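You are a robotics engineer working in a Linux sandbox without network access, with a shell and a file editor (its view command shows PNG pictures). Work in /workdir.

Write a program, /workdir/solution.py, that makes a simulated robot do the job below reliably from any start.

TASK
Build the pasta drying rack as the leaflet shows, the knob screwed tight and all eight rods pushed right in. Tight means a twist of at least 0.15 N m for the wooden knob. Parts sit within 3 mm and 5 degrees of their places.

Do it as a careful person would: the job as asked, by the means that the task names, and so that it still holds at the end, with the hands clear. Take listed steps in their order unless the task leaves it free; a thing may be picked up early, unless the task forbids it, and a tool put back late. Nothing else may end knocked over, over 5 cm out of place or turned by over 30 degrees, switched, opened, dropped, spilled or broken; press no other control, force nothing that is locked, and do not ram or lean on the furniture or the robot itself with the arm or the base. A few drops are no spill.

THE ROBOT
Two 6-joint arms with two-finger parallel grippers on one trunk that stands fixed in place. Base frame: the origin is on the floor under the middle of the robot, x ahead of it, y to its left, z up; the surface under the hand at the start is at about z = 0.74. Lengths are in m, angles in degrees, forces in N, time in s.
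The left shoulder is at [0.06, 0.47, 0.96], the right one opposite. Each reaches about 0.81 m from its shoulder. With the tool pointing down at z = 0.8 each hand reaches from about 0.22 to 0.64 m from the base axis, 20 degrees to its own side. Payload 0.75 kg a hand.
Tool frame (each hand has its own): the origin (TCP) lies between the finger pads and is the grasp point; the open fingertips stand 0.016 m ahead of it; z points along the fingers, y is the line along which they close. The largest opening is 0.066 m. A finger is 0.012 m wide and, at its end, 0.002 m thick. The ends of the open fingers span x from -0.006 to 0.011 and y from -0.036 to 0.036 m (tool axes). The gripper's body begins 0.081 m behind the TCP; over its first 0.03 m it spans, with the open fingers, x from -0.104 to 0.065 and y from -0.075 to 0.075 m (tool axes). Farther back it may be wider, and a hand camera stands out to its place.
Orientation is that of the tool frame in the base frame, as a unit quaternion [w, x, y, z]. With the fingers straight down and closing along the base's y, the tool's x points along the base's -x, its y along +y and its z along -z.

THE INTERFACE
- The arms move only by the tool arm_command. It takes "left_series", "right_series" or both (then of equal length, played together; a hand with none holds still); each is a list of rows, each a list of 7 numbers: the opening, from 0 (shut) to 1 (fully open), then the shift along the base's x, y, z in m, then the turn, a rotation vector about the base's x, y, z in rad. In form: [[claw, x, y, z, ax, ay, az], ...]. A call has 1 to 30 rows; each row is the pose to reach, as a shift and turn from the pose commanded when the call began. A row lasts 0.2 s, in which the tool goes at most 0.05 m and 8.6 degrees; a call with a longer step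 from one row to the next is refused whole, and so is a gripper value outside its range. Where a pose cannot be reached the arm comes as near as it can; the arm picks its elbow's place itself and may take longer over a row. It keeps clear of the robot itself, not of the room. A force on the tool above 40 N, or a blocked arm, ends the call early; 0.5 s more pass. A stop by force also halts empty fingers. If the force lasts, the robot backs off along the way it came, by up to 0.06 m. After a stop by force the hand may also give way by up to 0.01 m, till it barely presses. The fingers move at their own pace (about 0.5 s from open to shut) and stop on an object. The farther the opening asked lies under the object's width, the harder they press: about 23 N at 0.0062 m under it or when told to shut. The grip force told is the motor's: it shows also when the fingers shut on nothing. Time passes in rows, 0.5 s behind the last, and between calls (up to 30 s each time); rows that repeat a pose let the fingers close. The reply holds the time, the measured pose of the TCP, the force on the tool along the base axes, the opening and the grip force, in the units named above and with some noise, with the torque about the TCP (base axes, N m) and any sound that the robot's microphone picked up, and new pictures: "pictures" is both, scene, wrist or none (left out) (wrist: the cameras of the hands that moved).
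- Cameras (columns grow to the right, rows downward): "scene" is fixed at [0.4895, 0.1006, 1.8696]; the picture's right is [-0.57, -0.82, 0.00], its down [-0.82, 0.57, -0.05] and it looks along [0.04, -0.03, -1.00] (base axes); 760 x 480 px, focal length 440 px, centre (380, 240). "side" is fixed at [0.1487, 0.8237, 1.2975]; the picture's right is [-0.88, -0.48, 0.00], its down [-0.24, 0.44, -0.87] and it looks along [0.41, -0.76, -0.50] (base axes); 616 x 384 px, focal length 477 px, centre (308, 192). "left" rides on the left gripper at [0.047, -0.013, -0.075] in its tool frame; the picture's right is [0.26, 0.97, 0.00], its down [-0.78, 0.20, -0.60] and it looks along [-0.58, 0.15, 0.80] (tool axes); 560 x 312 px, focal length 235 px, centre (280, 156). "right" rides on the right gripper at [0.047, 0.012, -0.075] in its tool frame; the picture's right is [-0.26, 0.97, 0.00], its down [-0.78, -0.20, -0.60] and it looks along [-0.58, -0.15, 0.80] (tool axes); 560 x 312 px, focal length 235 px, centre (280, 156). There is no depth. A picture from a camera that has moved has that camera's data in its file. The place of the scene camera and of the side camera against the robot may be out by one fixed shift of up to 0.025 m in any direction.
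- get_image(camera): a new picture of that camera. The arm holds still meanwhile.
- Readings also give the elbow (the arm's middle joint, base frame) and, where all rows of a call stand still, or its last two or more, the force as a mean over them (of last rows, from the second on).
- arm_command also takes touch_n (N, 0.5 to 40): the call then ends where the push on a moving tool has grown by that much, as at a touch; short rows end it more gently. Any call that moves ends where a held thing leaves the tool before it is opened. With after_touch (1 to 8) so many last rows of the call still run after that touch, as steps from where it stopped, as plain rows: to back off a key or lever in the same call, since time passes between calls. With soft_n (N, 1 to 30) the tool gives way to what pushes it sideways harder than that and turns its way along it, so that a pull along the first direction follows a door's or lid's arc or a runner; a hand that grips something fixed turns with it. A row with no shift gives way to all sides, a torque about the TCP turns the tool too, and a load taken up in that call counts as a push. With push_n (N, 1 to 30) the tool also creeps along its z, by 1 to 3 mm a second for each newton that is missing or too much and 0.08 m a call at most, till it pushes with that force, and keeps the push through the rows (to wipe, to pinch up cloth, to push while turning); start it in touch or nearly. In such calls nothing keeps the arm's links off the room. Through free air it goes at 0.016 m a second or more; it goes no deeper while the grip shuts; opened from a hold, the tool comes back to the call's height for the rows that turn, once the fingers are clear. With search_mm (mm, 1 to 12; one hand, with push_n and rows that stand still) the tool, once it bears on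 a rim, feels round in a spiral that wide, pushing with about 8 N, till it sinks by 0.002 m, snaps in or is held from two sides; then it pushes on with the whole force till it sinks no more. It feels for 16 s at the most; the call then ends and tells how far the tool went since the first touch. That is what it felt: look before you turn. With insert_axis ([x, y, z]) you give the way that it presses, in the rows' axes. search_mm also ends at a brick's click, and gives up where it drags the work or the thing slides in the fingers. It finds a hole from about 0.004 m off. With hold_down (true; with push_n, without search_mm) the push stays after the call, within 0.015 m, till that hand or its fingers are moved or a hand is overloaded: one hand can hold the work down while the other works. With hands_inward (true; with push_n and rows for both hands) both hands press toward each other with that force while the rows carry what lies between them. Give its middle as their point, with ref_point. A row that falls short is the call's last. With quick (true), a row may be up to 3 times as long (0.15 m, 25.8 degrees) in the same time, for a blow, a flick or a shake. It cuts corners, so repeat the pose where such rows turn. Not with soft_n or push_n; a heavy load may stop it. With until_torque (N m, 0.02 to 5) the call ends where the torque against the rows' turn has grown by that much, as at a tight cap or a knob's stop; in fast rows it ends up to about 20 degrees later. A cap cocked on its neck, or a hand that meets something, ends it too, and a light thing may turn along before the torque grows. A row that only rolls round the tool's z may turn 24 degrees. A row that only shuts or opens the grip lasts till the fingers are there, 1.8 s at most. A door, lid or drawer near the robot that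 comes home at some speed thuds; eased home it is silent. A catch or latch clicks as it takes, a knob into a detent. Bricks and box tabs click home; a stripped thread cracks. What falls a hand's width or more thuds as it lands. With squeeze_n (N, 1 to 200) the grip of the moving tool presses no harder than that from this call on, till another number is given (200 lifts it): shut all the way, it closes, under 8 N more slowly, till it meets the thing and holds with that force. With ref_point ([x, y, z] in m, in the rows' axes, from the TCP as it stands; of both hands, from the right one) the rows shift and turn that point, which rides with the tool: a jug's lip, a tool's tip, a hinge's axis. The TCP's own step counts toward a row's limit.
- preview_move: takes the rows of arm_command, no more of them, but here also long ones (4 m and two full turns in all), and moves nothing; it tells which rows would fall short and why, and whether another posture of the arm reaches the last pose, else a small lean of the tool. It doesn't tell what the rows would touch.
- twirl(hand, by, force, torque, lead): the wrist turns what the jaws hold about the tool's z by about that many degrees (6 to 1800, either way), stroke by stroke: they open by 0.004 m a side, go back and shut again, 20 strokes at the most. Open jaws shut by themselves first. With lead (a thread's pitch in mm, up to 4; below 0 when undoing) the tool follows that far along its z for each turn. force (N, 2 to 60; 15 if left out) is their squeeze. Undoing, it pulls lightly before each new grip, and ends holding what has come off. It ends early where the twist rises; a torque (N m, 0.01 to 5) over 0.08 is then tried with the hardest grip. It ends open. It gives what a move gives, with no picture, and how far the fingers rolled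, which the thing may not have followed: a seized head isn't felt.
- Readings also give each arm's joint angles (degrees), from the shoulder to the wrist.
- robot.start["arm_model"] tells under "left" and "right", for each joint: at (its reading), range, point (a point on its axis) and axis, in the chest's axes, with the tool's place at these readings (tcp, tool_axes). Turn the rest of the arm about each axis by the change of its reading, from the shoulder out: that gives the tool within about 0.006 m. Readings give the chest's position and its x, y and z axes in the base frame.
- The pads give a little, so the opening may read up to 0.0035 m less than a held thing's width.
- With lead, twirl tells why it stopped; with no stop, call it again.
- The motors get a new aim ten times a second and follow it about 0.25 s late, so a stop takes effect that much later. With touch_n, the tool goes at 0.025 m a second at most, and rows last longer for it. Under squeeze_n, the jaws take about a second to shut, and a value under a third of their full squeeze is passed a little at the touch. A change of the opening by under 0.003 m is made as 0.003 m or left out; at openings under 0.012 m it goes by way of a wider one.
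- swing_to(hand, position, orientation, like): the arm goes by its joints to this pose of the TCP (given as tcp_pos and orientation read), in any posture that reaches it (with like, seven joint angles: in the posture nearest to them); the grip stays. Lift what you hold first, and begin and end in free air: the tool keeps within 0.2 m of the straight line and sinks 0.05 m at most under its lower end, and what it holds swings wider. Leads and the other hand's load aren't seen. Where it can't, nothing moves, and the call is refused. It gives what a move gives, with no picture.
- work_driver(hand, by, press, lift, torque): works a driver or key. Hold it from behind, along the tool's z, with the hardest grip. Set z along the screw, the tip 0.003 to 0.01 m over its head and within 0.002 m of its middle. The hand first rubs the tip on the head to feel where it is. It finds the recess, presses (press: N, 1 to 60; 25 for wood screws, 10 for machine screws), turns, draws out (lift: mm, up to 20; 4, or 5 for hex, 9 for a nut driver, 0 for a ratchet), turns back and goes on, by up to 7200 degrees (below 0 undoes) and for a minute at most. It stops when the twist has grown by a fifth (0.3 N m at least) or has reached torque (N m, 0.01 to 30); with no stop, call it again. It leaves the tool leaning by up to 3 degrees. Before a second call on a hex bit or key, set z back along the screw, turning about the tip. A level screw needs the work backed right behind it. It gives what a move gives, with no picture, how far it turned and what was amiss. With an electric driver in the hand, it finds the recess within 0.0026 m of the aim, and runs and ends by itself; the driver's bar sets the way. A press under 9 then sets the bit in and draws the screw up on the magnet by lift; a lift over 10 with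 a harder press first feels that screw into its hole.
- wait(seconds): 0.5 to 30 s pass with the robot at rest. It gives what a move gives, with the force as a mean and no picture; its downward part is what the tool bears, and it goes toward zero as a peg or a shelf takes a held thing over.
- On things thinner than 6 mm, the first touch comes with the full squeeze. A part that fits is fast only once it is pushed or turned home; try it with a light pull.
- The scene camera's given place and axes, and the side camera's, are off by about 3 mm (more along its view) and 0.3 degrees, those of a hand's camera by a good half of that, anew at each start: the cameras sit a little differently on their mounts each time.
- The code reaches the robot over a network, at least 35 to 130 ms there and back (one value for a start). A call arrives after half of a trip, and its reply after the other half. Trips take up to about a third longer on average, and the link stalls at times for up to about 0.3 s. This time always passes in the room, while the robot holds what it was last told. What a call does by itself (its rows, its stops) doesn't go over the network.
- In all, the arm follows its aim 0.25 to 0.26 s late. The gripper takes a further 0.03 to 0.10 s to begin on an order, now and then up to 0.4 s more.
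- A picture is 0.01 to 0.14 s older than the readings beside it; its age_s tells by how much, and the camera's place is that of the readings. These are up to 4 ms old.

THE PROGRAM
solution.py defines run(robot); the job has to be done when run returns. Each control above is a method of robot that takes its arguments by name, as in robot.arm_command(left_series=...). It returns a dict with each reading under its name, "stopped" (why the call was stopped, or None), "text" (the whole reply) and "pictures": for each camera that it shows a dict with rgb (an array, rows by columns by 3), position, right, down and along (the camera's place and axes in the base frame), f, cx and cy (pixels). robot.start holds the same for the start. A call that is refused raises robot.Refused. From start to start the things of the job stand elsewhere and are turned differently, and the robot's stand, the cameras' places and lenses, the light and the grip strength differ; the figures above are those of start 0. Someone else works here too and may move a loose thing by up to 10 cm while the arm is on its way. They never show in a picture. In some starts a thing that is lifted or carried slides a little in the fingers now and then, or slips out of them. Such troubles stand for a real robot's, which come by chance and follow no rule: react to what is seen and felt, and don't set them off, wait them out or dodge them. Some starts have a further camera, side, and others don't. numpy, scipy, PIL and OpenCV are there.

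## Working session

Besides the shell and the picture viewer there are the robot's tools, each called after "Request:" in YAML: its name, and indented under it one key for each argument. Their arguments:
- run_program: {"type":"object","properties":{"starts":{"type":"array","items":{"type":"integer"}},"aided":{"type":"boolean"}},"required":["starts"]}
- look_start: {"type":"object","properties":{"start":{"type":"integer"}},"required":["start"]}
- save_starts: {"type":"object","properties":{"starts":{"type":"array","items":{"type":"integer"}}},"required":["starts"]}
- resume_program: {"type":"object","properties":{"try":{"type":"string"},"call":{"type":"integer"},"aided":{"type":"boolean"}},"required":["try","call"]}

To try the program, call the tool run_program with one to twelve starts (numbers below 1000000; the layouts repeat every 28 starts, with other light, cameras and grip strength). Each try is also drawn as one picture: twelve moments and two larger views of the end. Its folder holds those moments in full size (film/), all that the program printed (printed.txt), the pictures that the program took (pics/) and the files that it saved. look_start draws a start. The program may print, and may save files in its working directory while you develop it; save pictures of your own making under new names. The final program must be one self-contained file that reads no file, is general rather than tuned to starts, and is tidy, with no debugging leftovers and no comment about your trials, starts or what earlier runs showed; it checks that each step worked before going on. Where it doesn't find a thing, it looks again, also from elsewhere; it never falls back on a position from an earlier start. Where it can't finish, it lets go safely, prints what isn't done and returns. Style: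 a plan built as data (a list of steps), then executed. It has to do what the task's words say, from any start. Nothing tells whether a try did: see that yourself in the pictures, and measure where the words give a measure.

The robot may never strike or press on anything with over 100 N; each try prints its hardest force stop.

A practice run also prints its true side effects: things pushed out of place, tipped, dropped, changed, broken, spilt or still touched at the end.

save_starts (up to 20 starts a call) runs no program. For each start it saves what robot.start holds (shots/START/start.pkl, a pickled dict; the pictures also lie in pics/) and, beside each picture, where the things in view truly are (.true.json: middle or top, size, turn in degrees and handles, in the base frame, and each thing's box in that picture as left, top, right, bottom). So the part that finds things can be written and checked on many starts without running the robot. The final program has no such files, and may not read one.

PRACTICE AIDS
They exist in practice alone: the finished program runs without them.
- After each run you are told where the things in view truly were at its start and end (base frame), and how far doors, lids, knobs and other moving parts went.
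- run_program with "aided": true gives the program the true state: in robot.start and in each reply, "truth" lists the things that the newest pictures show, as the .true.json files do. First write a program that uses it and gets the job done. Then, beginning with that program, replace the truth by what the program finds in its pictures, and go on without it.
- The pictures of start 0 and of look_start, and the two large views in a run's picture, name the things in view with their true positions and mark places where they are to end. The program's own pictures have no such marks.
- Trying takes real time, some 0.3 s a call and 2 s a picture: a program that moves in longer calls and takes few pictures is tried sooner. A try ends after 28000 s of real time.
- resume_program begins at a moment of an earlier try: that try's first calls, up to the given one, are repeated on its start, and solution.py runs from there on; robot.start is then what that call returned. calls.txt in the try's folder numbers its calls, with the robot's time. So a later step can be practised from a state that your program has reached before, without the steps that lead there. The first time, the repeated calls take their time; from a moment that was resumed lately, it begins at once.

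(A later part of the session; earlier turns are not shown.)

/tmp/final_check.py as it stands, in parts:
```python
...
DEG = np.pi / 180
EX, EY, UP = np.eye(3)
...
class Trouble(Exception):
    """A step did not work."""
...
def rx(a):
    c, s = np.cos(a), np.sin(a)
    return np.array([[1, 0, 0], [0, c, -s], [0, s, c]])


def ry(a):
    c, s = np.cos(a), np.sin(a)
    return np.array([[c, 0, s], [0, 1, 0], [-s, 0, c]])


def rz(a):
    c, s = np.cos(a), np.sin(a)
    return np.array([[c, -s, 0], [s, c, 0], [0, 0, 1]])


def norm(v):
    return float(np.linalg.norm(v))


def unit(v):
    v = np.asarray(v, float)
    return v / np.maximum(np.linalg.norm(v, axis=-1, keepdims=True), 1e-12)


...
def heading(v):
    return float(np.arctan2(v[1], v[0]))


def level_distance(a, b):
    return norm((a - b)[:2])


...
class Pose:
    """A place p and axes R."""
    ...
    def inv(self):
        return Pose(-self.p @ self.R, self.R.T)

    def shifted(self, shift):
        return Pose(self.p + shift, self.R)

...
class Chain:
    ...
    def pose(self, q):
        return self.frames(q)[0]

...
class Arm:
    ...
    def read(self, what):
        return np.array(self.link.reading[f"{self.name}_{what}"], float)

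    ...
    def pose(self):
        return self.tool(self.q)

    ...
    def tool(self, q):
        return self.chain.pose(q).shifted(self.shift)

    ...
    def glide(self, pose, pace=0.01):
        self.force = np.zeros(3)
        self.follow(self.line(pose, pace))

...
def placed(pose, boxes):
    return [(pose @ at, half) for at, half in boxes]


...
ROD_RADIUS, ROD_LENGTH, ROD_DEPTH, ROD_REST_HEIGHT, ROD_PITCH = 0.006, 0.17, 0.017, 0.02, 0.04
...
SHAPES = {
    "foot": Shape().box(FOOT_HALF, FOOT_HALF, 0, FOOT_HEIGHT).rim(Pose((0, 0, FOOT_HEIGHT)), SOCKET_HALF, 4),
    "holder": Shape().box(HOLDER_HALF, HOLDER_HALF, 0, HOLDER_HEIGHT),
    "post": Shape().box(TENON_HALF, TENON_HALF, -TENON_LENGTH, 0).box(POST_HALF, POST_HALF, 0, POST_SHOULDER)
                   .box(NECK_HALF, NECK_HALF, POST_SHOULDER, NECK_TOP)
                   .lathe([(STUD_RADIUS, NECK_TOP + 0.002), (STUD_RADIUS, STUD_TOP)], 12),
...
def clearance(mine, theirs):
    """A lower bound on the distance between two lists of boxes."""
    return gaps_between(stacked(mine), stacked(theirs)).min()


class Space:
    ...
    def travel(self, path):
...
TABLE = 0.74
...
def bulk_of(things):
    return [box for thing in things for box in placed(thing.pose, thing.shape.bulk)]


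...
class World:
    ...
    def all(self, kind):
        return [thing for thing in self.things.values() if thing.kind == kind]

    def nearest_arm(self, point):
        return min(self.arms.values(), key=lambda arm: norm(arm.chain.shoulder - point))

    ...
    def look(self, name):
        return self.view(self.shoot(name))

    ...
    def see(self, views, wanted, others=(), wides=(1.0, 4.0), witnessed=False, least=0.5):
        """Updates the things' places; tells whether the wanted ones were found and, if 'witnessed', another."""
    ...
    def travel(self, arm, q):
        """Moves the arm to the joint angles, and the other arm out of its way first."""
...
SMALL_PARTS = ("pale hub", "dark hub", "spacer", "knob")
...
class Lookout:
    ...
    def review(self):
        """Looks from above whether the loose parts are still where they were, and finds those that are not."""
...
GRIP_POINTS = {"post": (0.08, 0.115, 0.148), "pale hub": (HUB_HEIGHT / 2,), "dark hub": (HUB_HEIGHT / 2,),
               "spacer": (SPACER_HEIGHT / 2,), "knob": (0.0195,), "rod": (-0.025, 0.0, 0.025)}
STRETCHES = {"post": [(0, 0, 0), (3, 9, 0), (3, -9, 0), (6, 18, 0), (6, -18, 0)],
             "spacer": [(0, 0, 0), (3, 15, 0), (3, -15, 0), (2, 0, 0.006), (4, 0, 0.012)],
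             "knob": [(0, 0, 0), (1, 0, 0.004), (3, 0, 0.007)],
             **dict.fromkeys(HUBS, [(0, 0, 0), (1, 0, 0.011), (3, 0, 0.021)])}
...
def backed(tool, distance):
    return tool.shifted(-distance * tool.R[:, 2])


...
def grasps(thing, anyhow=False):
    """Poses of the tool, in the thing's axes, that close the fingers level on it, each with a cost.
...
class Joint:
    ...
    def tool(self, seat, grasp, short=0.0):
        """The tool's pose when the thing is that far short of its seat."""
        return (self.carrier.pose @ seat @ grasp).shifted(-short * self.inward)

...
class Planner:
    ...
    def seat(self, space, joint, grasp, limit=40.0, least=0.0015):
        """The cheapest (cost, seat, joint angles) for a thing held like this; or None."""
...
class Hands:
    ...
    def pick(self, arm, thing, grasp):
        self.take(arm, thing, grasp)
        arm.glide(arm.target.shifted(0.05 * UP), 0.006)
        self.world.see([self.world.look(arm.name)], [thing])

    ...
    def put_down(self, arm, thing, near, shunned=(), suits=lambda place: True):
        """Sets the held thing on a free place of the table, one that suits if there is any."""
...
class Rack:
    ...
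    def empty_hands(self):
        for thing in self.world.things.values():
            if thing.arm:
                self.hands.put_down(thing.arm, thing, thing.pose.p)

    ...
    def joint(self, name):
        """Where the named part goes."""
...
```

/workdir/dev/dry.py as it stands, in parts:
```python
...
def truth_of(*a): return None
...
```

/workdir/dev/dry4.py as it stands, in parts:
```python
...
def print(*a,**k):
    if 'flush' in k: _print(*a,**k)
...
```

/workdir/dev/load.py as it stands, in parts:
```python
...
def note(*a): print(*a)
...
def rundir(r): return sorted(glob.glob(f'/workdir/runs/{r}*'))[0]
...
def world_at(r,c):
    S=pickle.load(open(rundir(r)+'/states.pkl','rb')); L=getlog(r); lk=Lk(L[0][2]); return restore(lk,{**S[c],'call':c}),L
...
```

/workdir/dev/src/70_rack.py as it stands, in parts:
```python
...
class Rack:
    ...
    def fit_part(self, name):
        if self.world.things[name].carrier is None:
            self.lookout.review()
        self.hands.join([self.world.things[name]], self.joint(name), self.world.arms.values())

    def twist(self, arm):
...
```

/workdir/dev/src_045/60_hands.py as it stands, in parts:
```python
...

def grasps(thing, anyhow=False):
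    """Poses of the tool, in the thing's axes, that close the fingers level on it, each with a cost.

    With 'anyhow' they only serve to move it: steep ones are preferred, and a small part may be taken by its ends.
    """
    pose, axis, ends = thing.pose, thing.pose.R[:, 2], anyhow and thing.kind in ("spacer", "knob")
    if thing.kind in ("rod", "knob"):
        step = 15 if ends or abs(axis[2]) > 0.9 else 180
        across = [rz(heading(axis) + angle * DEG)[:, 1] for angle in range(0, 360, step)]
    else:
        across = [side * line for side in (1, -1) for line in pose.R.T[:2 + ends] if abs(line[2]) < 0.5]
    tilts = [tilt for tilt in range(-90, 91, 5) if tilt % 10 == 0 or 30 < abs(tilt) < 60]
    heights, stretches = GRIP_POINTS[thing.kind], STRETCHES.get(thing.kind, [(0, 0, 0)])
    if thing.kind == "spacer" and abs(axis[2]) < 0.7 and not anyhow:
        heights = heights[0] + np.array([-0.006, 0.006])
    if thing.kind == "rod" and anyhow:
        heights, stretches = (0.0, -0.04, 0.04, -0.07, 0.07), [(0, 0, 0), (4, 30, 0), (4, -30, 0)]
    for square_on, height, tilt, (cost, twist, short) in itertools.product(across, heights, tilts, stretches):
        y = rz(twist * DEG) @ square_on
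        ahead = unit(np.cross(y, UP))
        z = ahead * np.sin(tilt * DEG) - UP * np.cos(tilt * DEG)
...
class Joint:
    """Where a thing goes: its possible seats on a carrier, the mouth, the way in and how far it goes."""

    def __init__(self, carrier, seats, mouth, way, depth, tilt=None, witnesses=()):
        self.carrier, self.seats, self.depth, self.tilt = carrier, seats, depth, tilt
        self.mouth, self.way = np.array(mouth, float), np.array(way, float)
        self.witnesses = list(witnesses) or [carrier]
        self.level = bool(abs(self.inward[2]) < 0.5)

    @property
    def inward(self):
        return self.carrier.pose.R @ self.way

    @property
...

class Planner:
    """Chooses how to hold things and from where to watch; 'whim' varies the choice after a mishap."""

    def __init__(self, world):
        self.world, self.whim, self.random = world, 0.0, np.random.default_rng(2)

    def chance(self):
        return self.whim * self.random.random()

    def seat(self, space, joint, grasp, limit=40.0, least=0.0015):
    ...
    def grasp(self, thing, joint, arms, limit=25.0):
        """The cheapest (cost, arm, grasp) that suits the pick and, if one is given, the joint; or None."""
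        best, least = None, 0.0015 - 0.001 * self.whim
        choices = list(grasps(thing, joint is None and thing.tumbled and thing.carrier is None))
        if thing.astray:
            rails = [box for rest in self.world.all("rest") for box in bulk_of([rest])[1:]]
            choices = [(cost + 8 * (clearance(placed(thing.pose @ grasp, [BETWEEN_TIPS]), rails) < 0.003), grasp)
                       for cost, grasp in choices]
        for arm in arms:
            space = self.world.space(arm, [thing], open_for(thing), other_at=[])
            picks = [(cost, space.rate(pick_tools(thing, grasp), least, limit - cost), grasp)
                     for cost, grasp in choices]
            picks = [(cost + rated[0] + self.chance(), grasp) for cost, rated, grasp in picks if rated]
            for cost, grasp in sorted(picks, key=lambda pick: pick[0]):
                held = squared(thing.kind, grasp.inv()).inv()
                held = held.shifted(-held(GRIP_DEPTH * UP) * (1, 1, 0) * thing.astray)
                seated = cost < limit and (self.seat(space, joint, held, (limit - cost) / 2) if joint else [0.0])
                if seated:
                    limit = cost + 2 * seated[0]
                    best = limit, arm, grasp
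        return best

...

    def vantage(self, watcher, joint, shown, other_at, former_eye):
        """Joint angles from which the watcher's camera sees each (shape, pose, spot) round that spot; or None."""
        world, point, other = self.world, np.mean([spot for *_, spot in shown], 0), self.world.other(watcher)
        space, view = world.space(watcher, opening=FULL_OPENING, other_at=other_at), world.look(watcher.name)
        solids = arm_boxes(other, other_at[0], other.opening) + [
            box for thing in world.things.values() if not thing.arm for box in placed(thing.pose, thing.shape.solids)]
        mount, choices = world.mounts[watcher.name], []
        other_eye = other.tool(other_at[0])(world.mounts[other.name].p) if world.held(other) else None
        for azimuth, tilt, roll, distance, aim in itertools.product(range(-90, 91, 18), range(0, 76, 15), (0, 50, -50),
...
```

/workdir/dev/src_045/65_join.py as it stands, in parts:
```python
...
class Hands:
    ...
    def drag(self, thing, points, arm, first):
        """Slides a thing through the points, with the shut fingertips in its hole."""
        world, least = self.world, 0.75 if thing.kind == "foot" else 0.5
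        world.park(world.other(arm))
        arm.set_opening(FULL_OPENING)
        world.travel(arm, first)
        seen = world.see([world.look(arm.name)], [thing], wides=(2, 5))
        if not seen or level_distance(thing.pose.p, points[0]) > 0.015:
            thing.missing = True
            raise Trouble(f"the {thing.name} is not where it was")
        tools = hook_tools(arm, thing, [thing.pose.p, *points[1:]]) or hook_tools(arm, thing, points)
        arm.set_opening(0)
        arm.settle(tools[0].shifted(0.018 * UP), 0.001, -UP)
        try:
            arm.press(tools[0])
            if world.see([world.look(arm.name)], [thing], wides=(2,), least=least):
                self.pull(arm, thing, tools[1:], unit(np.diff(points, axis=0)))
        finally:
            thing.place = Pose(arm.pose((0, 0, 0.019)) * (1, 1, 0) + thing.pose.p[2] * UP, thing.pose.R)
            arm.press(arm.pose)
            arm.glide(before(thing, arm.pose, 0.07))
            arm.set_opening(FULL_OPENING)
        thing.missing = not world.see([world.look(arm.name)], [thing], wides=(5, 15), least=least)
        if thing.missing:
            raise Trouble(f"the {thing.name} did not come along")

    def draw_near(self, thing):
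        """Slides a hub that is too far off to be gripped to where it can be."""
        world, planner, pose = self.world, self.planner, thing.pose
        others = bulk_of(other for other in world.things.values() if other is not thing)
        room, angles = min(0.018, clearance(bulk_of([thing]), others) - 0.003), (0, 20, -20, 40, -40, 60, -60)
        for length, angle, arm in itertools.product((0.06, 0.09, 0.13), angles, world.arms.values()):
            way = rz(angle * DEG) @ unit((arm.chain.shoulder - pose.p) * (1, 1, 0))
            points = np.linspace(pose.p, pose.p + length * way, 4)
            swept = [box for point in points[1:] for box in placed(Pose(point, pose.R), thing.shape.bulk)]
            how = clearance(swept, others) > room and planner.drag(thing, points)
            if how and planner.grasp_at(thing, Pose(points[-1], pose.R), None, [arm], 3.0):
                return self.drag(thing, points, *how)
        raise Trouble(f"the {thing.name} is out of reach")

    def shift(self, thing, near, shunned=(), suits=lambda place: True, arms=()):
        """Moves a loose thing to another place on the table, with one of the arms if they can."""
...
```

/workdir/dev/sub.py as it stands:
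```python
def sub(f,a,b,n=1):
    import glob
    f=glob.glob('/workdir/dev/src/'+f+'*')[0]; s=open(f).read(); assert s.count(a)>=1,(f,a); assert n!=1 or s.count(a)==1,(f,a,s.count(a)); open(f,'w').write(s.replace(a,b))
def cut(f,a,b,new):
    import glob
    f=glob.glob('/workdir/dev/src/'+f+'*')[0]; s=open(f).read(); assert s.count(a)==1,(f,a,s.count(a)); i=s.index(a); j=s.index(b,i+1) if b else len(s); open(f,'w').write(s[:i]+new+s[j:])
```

```bash
cd /workdir/dev; PYTHONPATH=. python3 - <<'E'
from sub import *
sub('60','''def grasps(thing, anyhow=False):
''','''def grasps(thing, anyhow=False, heights=()):
''')
sub('60','''    heights, stretches = GRIP_POINTS[thing.kind], STRETCHES''','''    heights, stretches = heights or GRIP_POINTS[thing.kind], STRETCHES''')
sub('60','''    """Where a thing goes: its possible seats on a carrier, the mouth, the way in and how far it goes."""

''','''    """Where a thing goes: its possible seats on a carrier, the mouth, the way in and how far it goes."""

    grip_points = ()

''')
sub('60','''class Planner:
''','''class Sweep:
    """A stroke with a held rod, laid behind a far part at an angle to the arm's reach, that pushes the part nearer."""

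    grip_points = (-0.04, 0.04)

    def __init__(self, thing, arm, angle, length):
        self.thing, corners = thing, thing.pose(thing.shape.edges[:, 0])
        middle = corners.mean(0) * (1, 1, 0) + (TABLE + ROD_RADIUS + 0.004) * UP
        along = rz(heading(middle - arm.chain.shoulder) + angle * DEG)
        behind = -np.sign(angle) * along[:, 1]
        tip = middle + 0.022 * along[:, 0] + (((corners - middle) @ behind).max() + ROD_RADIUS + 0.011) * behind
        self.stroke = -length * rz(np.sign(angle) * 15 * DEG) @ behind
        self.lays = [backed(Pose(tip, along @ ry((90 + slope) * DEG)), ROD_LENGTH / 2) for slope in (0, 9, 18)]
        self.seats = [lay @ Pose(R=rz(spin * DEG) @ rx(flip)) for lay in self.lays
                      for spin in range(0, 360, 15) for flip in (0, np.pi)]

    def tools(self, seat, grasp):
        return [(seat @ grasp).shifted(step) for step in (0.045 * UP, 0, self.stroke, self.stroke + 0.045 * UP)]

    def dislike(self, tool):
        return 0.0

    def is_free(self, others):
        """Whether the part and the rod keep clear of the boxes."""
        bulk = bulk_of([self.thing]) + placed(self.lays[0], SHAPES["rod"].bulk)
        swept = [(at.shifted(share * self.stroke), half) for share in np.linspace(0, 1, 6) for at, half in bulk]
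        return clearance(swept, others) > min(0.012, clearance(bulk_of([self.thing]), others) - 0.003)


class Planner:
''')
sub('60','''        choices = list(grasps(thing, joint is None and thing.tumbled and thing.carrier is None))
''','''        anyhow = joint is None and thing.tumbled and thing.carrier is None
        choices = list(grasps(thing, anyhow, joint and joint.grip_points))
''')
sub('60','''    def vantage(self, watcher''','''    def sweep(self, thing, arm):
        """A rod, its grasp and the (angle, length) of a stroke that brings the far part nearer; or None."""
        others = bulk_of(other for other in self.world.things.values() if other is not thing)
        rods = [rod for rod in self.world.all("rod") if rod.carrier is None and not rod.missing]
        rods.sort(key=lambda rod: norm(rod.pose.p - arm.chain.shoulder))
        for limit, length, angle in itertools.product((9.0, 25.0), (0.12, 0.07), (50, -50, 35, -35, 20, -20)):
            sweep = Sweep(thing, arm, angle, length)
            for rod in rods[:4] if sweep.is_free(others) else ():
                choice = self.grasp(rod, sweep, [arm], limit)
                if choice:
                    note("sweep", thing.name, rod.name, round(float(choice[0]), 1), angle, length, choice[2].p * 1e3, round(180 - (rod.pose @ choice[2]).lean / DEG))
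                    return rod, choice[2], (angle, length)
        return None

    def vantage(self, watcher''')
sub('65','''        raise Trouble(f"the {thing.name} is out of reach")

    def shift(''','''        return self.rake(thing)

    def rake(self, thing):
        """Sweeps a small part that no finger reaches nearer with a rod, and lays the rod back."""
        world, arm = self.world, self.world.nearest_arm(thing.pose.p)
        far = thing.kind in SMALL_PARTS and level_distance(thing.pose.p, arm.chain.shoulder) > 0.66
        plan = far and self.planner.sweep(thing, arm)
        thing.missing = True
        if not plan:
            raise Trouble(f"the {thing.name} is out of reach")
        rod, grasp, stroke = plan
        home = rod.pose.p
        self.pick(arm, rod, grasp)
        for looked in (False, True):
            sweep, space = Sweep(thing, arm, *stroke), world.space(arm, [rod], other_at=[])
            seated = self.planner.seat(space, sweep, rod.place.inv(), least=-0.003)
            if not seated:
                raise Trouble(f"the rod does not reach behind the {thing.name}")
            world.travel(arm, seated[2][0])
            if not looked:
                world.see([world.look(arm.name)], [rod, thing])
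        for q in seated[2][1:]:
            arm.glide(arm.tool(q), 0.005)
            note("raked", truth_of(world, thing.name), world.look(arm.name) and truth_of(world, thing.name), rod.pose.p, truth_of(world, rod.name))
        thing.place = thing.place.shifted(0.8 * sweep.stroke)
        world.see([world.look(arm.name)], [rod])
        self.put_down(arm, rod, home)
        self.lookout.review()

    def shift(''')
sub('65','''        else:
            thing.missing = True
            raise Trouble(f"the {thing.name} is out of reach")
''','''        else:
            self.rake(thing)
''')
sub('70','''        if self.world.things[name].carrier is None:
            self.lookout.review()
''','''        if self.world.things[name].carrier is None:
            self.empty_hands()
            self.lookout.review()
''')
E
cd ..; cat > dev/t48.py <<'E'
exec(open('/workdir/dev/load.py').read())
import time
def keep_fit(*a): pass
for run,c,name in (('045_start353',189,'dark hub'),('045_start350',150,'spacer'),('045_start355',230,'knob')):
    S=pickle.load(open(rundir(run)+'/states.pkl','rb'))
    tag={'dark hub':'slide the spacer','spacer':'slide the pale','knob':'slide the dark'}[name]
    c=[k for k,v in S.items() if v['tag'].startswith(tag)][0]
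    W,L=world_at(run,c)
    for n,k,r in L[:c+1]: W.link.reading.update(r)
    pl=Planner(W); t=W.things[name]; arm=W.nearest_arm(t.pose.p); p0=t.pose; u=unit((p0.p-arm.chain.shoulder)*(1,1,0))
    for D in (0.75,0.78,0.80,0.82):
        t.place=p0.shifted(u*(D-level_distance(p0.p,arm.chain.shoulder)))
        t0=time.process_time(); r=pl.sweep(t,arm); print(name,D,t.pose.p,bool(r),round(time.process_time()-t0,1))
E
OMP_NUM_THREADS=1 timeout 550 python3 dev/t48.py
```

```text
sweep dark hub rod 4 6.7 35 0.12 [ -8.32  -0.   -42.74] 20
dark hub 0.75 [0.81 0.41 0.74] True 0.6
dark hub 0.78 [0.84 0.41 0.74] False 8.6
dark hub 0.8 [0.86 0.41 0.74] False 6.8
dark hub 0.82 [0.88 0.41 0.74] False 5.9
spacer 0.75 [ 0.81 -0.4   0.74] False 0.1
spacer 0.78 [ 0.84 -0.39  0.74] False 0.1
spacer 0.8 [ 0.86 -0.39  0.74] False 0.1
spacer 0.82 [ 0.88 -0.39  0.74] False 0.0
sweep knob rod 8 2.1 50 0.12 [ -8.35   0.   -42.74] 20
knob 0.75 [ 0.81 -0.47  0.74] True 0.2
knob 0.78 [ 0.84 -0.47  0.74] False 15.5
knob 0.8 [ 0.86 -0.47  0.74] False 15.3
knob 0.82 [ 0.88 -0.47  0.74] False 14.9
```

```bash
cd /workdir; ls; ls dev | head -100; cmp solution.py dev/final_046.py && echo same; wc -l solution.py; diff -r dev/src dev/src_045 | head -300
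```

```text
__pycache__
dev
pics
runs
shots
solution.py
start0
armerr.py
ax.py
ax115.pkl
ax119.pkl
ax2.py
cal0.pkl
cal0.py
cal1.py
cal2.pkl
cal2.py
col.py
common.py
creep.py
devlog.py
dims.py
drags.py
drop.py
drop2.py
dry.py
dry2.py
dry3.py
dry4.py
e1.py
e10.py
e11.py
e12.py
e13.py
e14.py
e15.py
e16.py
e17.py
e18.py
e19.py
e2.py
e3.py
e4.py
e5.py
e6.py
e7.py
e8.py
e9.py
e_1.py
e_2.py
e_3.py
ed1.py
ed2.py
ed3.py
ed4.py
ed5.py
ed6.py
ed7.py
ed8.py
entry.py
final.py
final_046.py
fing.pkl
fing.py
fing2.py
fits.py
footz.py
fr.py
fr2.pkl
fr2.py
full.py
head.txt
ins.py
judge.py
kin0.py
load.py
mk.py
mont.py
moved.py
notes.py
notes.txt
parts.py
pics.py
posts.pkl
recal.py
recal2.py
rect.py
rep2.sh
replay.py
repsum.py
rods.py
slid.py
src
src_033
src_034
src_035
src_036
src_037
src_038
src_039
src_040
src_041
src_042
src_043
src_044
src_045
src_ctx4
same
2716 solution.py
diff -r dev/src/60_hands.py dev/src_045/60_hands.py
33c33
< def grasps(thing, anyhow=False, heights=()):
---
> def grasps(thing, anyhow=False):
45c45
<     heights, stretches = heights or GRIP_POINTS[thing.kind], STRETCHES.get(thing.kind, [(0, 0, 0)])
---
>     heights, stretches = GRIP_POINTS[thing.kind], STRETCHES.get(thing.kind, [(0, 0, 0)])
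116,117d115
<     grip_points = ()
< 
189,217d186
< class Sweep:
<     """A stroke with a held rod, laid behind a far part at an angle to the arm's reach, that pushes the part nearer."""
< 
<     grip_points = (-0.04, 0.04)
< 
<     def __init__(self, thing, arm, angle, length):
<         self.thing, corners = thing, thing.pose(thing.shape.edges[:, 0])
<         middle = corners.mean(0) * (1, 1, 0) + (TABLE + ROD_RADIUS + 0.004) * UP
<         along = rz(heading(middle - arm.chain.shoulder) + angle * DEG)
<         behind = -np.sign(angle) * along[:, 1]
<         tip = middle + 0.022 * along[:, 0] + (((corners - middle) @ behind).max() + ROD_RADIUS + 0.011) * behind
<         self.stroke = -length * rz(np.sign(angle) * 15 * DEG) @ behind
<         self.lays = [backed(Pose(tip, along @ ry((90 + slope) * DEG)), ROD_LENGTH / 2) for slope in (0, 9, 18)]
<         self.seats = [lay @ Pose(R=rz(spin * DEG) @ rx(flip)) for lay in self.lays
<                       for spin in range(0, 360, 15) for flip in (0, np.pi)]
< 
<     def tools(self, seat, grasp):
<         return [(seat @ grasp).shifted(step) for step in (0.045 * UP, 0, self.stroke, self.stroke + 0.045 * UP)]
< 
<     def dislike(self, tool):
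<         return 0.0
< 
<     def is_free(self, others):
<         """Whether the part and the rod keep clear of the boxes."""
<         bulk = bulk_of([self.thing]) + placed(self.lays[0], SHAPES["rod"].bulk)
<         swept = [(at.shifted(share * self.stroke), half) for share in np.linspace(0, 1, 6) for at, half in bulk]
<         return clearance(swept, others) > min(0.012, clearance(bulk_of([self.thing]), others) - 0.003)
< 
< 
242,243c211
<         anyhow = joint is None and thing.tumbled and thing.carrier is None
<         choices = list(grasps(thing, anyhow, joint and joint.grip_points))
---
>         choices = list(grasps(thing, joint is None and thing.tumbled and thing.carrier is None))
279,292d246
<         return None
< 
<     def sweep(self, thing, arm):
<         """A rod, its grasp and the (angle, length) of a stroke that brings the far part nearer; or None."""
<         others = bulk_of(other for other in self.world.things.values() if other is not thing)
<         rods = [rod for rod in self.world.all("rod") if rod.carrier is None and not rod.missing]
<         rods.sort(key=lambda rod: norm(rod.pose.p - arm.chain.shoulder))
<         for limit, length, angle in itertools.product((9.0, 25.0), (0.12, 0.07), (50, -50, 35, -35, 20, -20)):
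<             sweep = Sweep(thing, arm, angle, length)
<             for rod in rods[:4] if sweep.is_free(others) else ():
<                 choice = self.grasp(rod, sweep, [arm], limit)
<                 if choice:
<                     note("sweep", thing.name, rod.name, round(float(choice[0]), 1), angle, length, choice[2].p * 1e3, round(180 - (rod.pose @ choice[2]).lean / DEG))
<                     return rod, choice[2], (angle, length)
diff -r dev/src/65_join.py dev/src_045/65_join.py
137,164c137
<         return self.rake(thing)
< 
<     def rake(self, thing):
<         """Sweeps a small part that no finger reaches nearer with a rod, and lays the rod back."""
<         world, arm = self.world, self.world.nearest_arm(thing.pose.p)
<         far = thing.kind in SMALL_PARTS and level_distance(thing.pose.p, arm.chain.shoulder) > 0.66
<         plan = far and self.planner.sweep(thing, arm)
<         thing.missing = True
<         if not plan:
<             raise Trouble(f"the {thing.name} is out of reach")
<         rod, grasp, stroke = plan
<         home = rod.pose.p
<         self.pick(arm, rod, grasp)
<         for looked in (False, True):
<             sweep, space = Sweep(thing, arm, *stroke), world.space(arm, [rod], other_at=[])
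<             seated = self.planner.seat(space, sweep, rod.place.inv(), least=-0.003)
<             if not seated:
<                 raise Trouble(f"the rod does not reach behind the {thing.name}")
<             world.travel(arm, seated[2][0])
<             if not looked:
<                 world.see([world.look(arm.name)], [rod, thing])
<         for q in seated[2][1:]:
<             arm.glide(arm.tool(q), 0.005)
<             note("raked", truth_of(world, thing.name), world.look(arm.name) and truth_of(world, thing.name), rod.pose.p, truth_of(world, rod.name))
<         thing.place = thing.place.shifted(0.8 * sweep.stroke)
<         world.see([world.look(arm.name)], [rod])
<         self.put_down(arm, rod, home)
<         self.lookout.review()
---
>         raise Trouble(f"the {thing.name} is out of reach")
177c150,151
<             self.rake(thing)
---
>             thing.missing = True
>             raise Trouble(f"the {thing.name} is out of reach")
diff -r dev/src/70_rack.py dev/src_045/70_rack.py
116d115
<             self.empty_hands()
```

```bash
cd /workdir; rm -rf dev/src_rake; mv dev/src dev/src_rake; cp -r dev/src_045 dev/src; python3 dev/final.py /tmp/check.py >/dev/null 2>&1; cmp /tmp/check.py solution.py && echo "sources rebuild solution.py exactly"; cat dev/judge.py
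```

```text
sources rebuild solution.py exactly
# judge.py : measures end states pasted on stdin: start | foot x y yaw | post x y z yaw | pale x y z yaw | spacer x y z yaw | dark x y z yaw | knob x y z | 8 rods x y z
import sys,numpy as np
for l in sys.stdin:
    if not l.strip(): continue
    P=[np.array(p.split(),float) for p in l.split('|')]
    s,foot,post,pale,sp,dark,knob,rods=P; rods=rods.reshape(8,3)
    w=lambda a:(a+45)%90-45
    off=max(np.hypot(*(p[:2]-foot[:2])) for p in (post,pale,sp,dark,knob))*1e3
    dz=max(abs(p[2]-z) for p,z in zip((post,pale,sp,dark,knob),(880,942,966,990,1018)))
    yaw=max(abs(w(a-foot[2])) for a in (post[3],pale[3],sp[3],dark[3]+45))
    r,az,dr,n=[],[],[],[0,0]; holes=set()
    for p in rods:
        up=p[2]>965; h=dark if up else pale; d=p-h[:3]; a=np.degrees(np.arctan2(d[1],d[0]))-h[3]
        r.append(np.linalg.norm(d)); az.append(abs(w(a))); dr.append(-d[2]); holes.add((bool(up),int(round(a/90))%4))
    print(int(s[0]),'stack off %.1f mm, dz %d, yaw %d; holes %d; rod centre %.1f-%.1f mm, azimuth off <=%.1f deg, sag <=%d mm'%(off/1e3,dz,yaw,len(holes),min(r),max(r),max(az),max(dr)))
```

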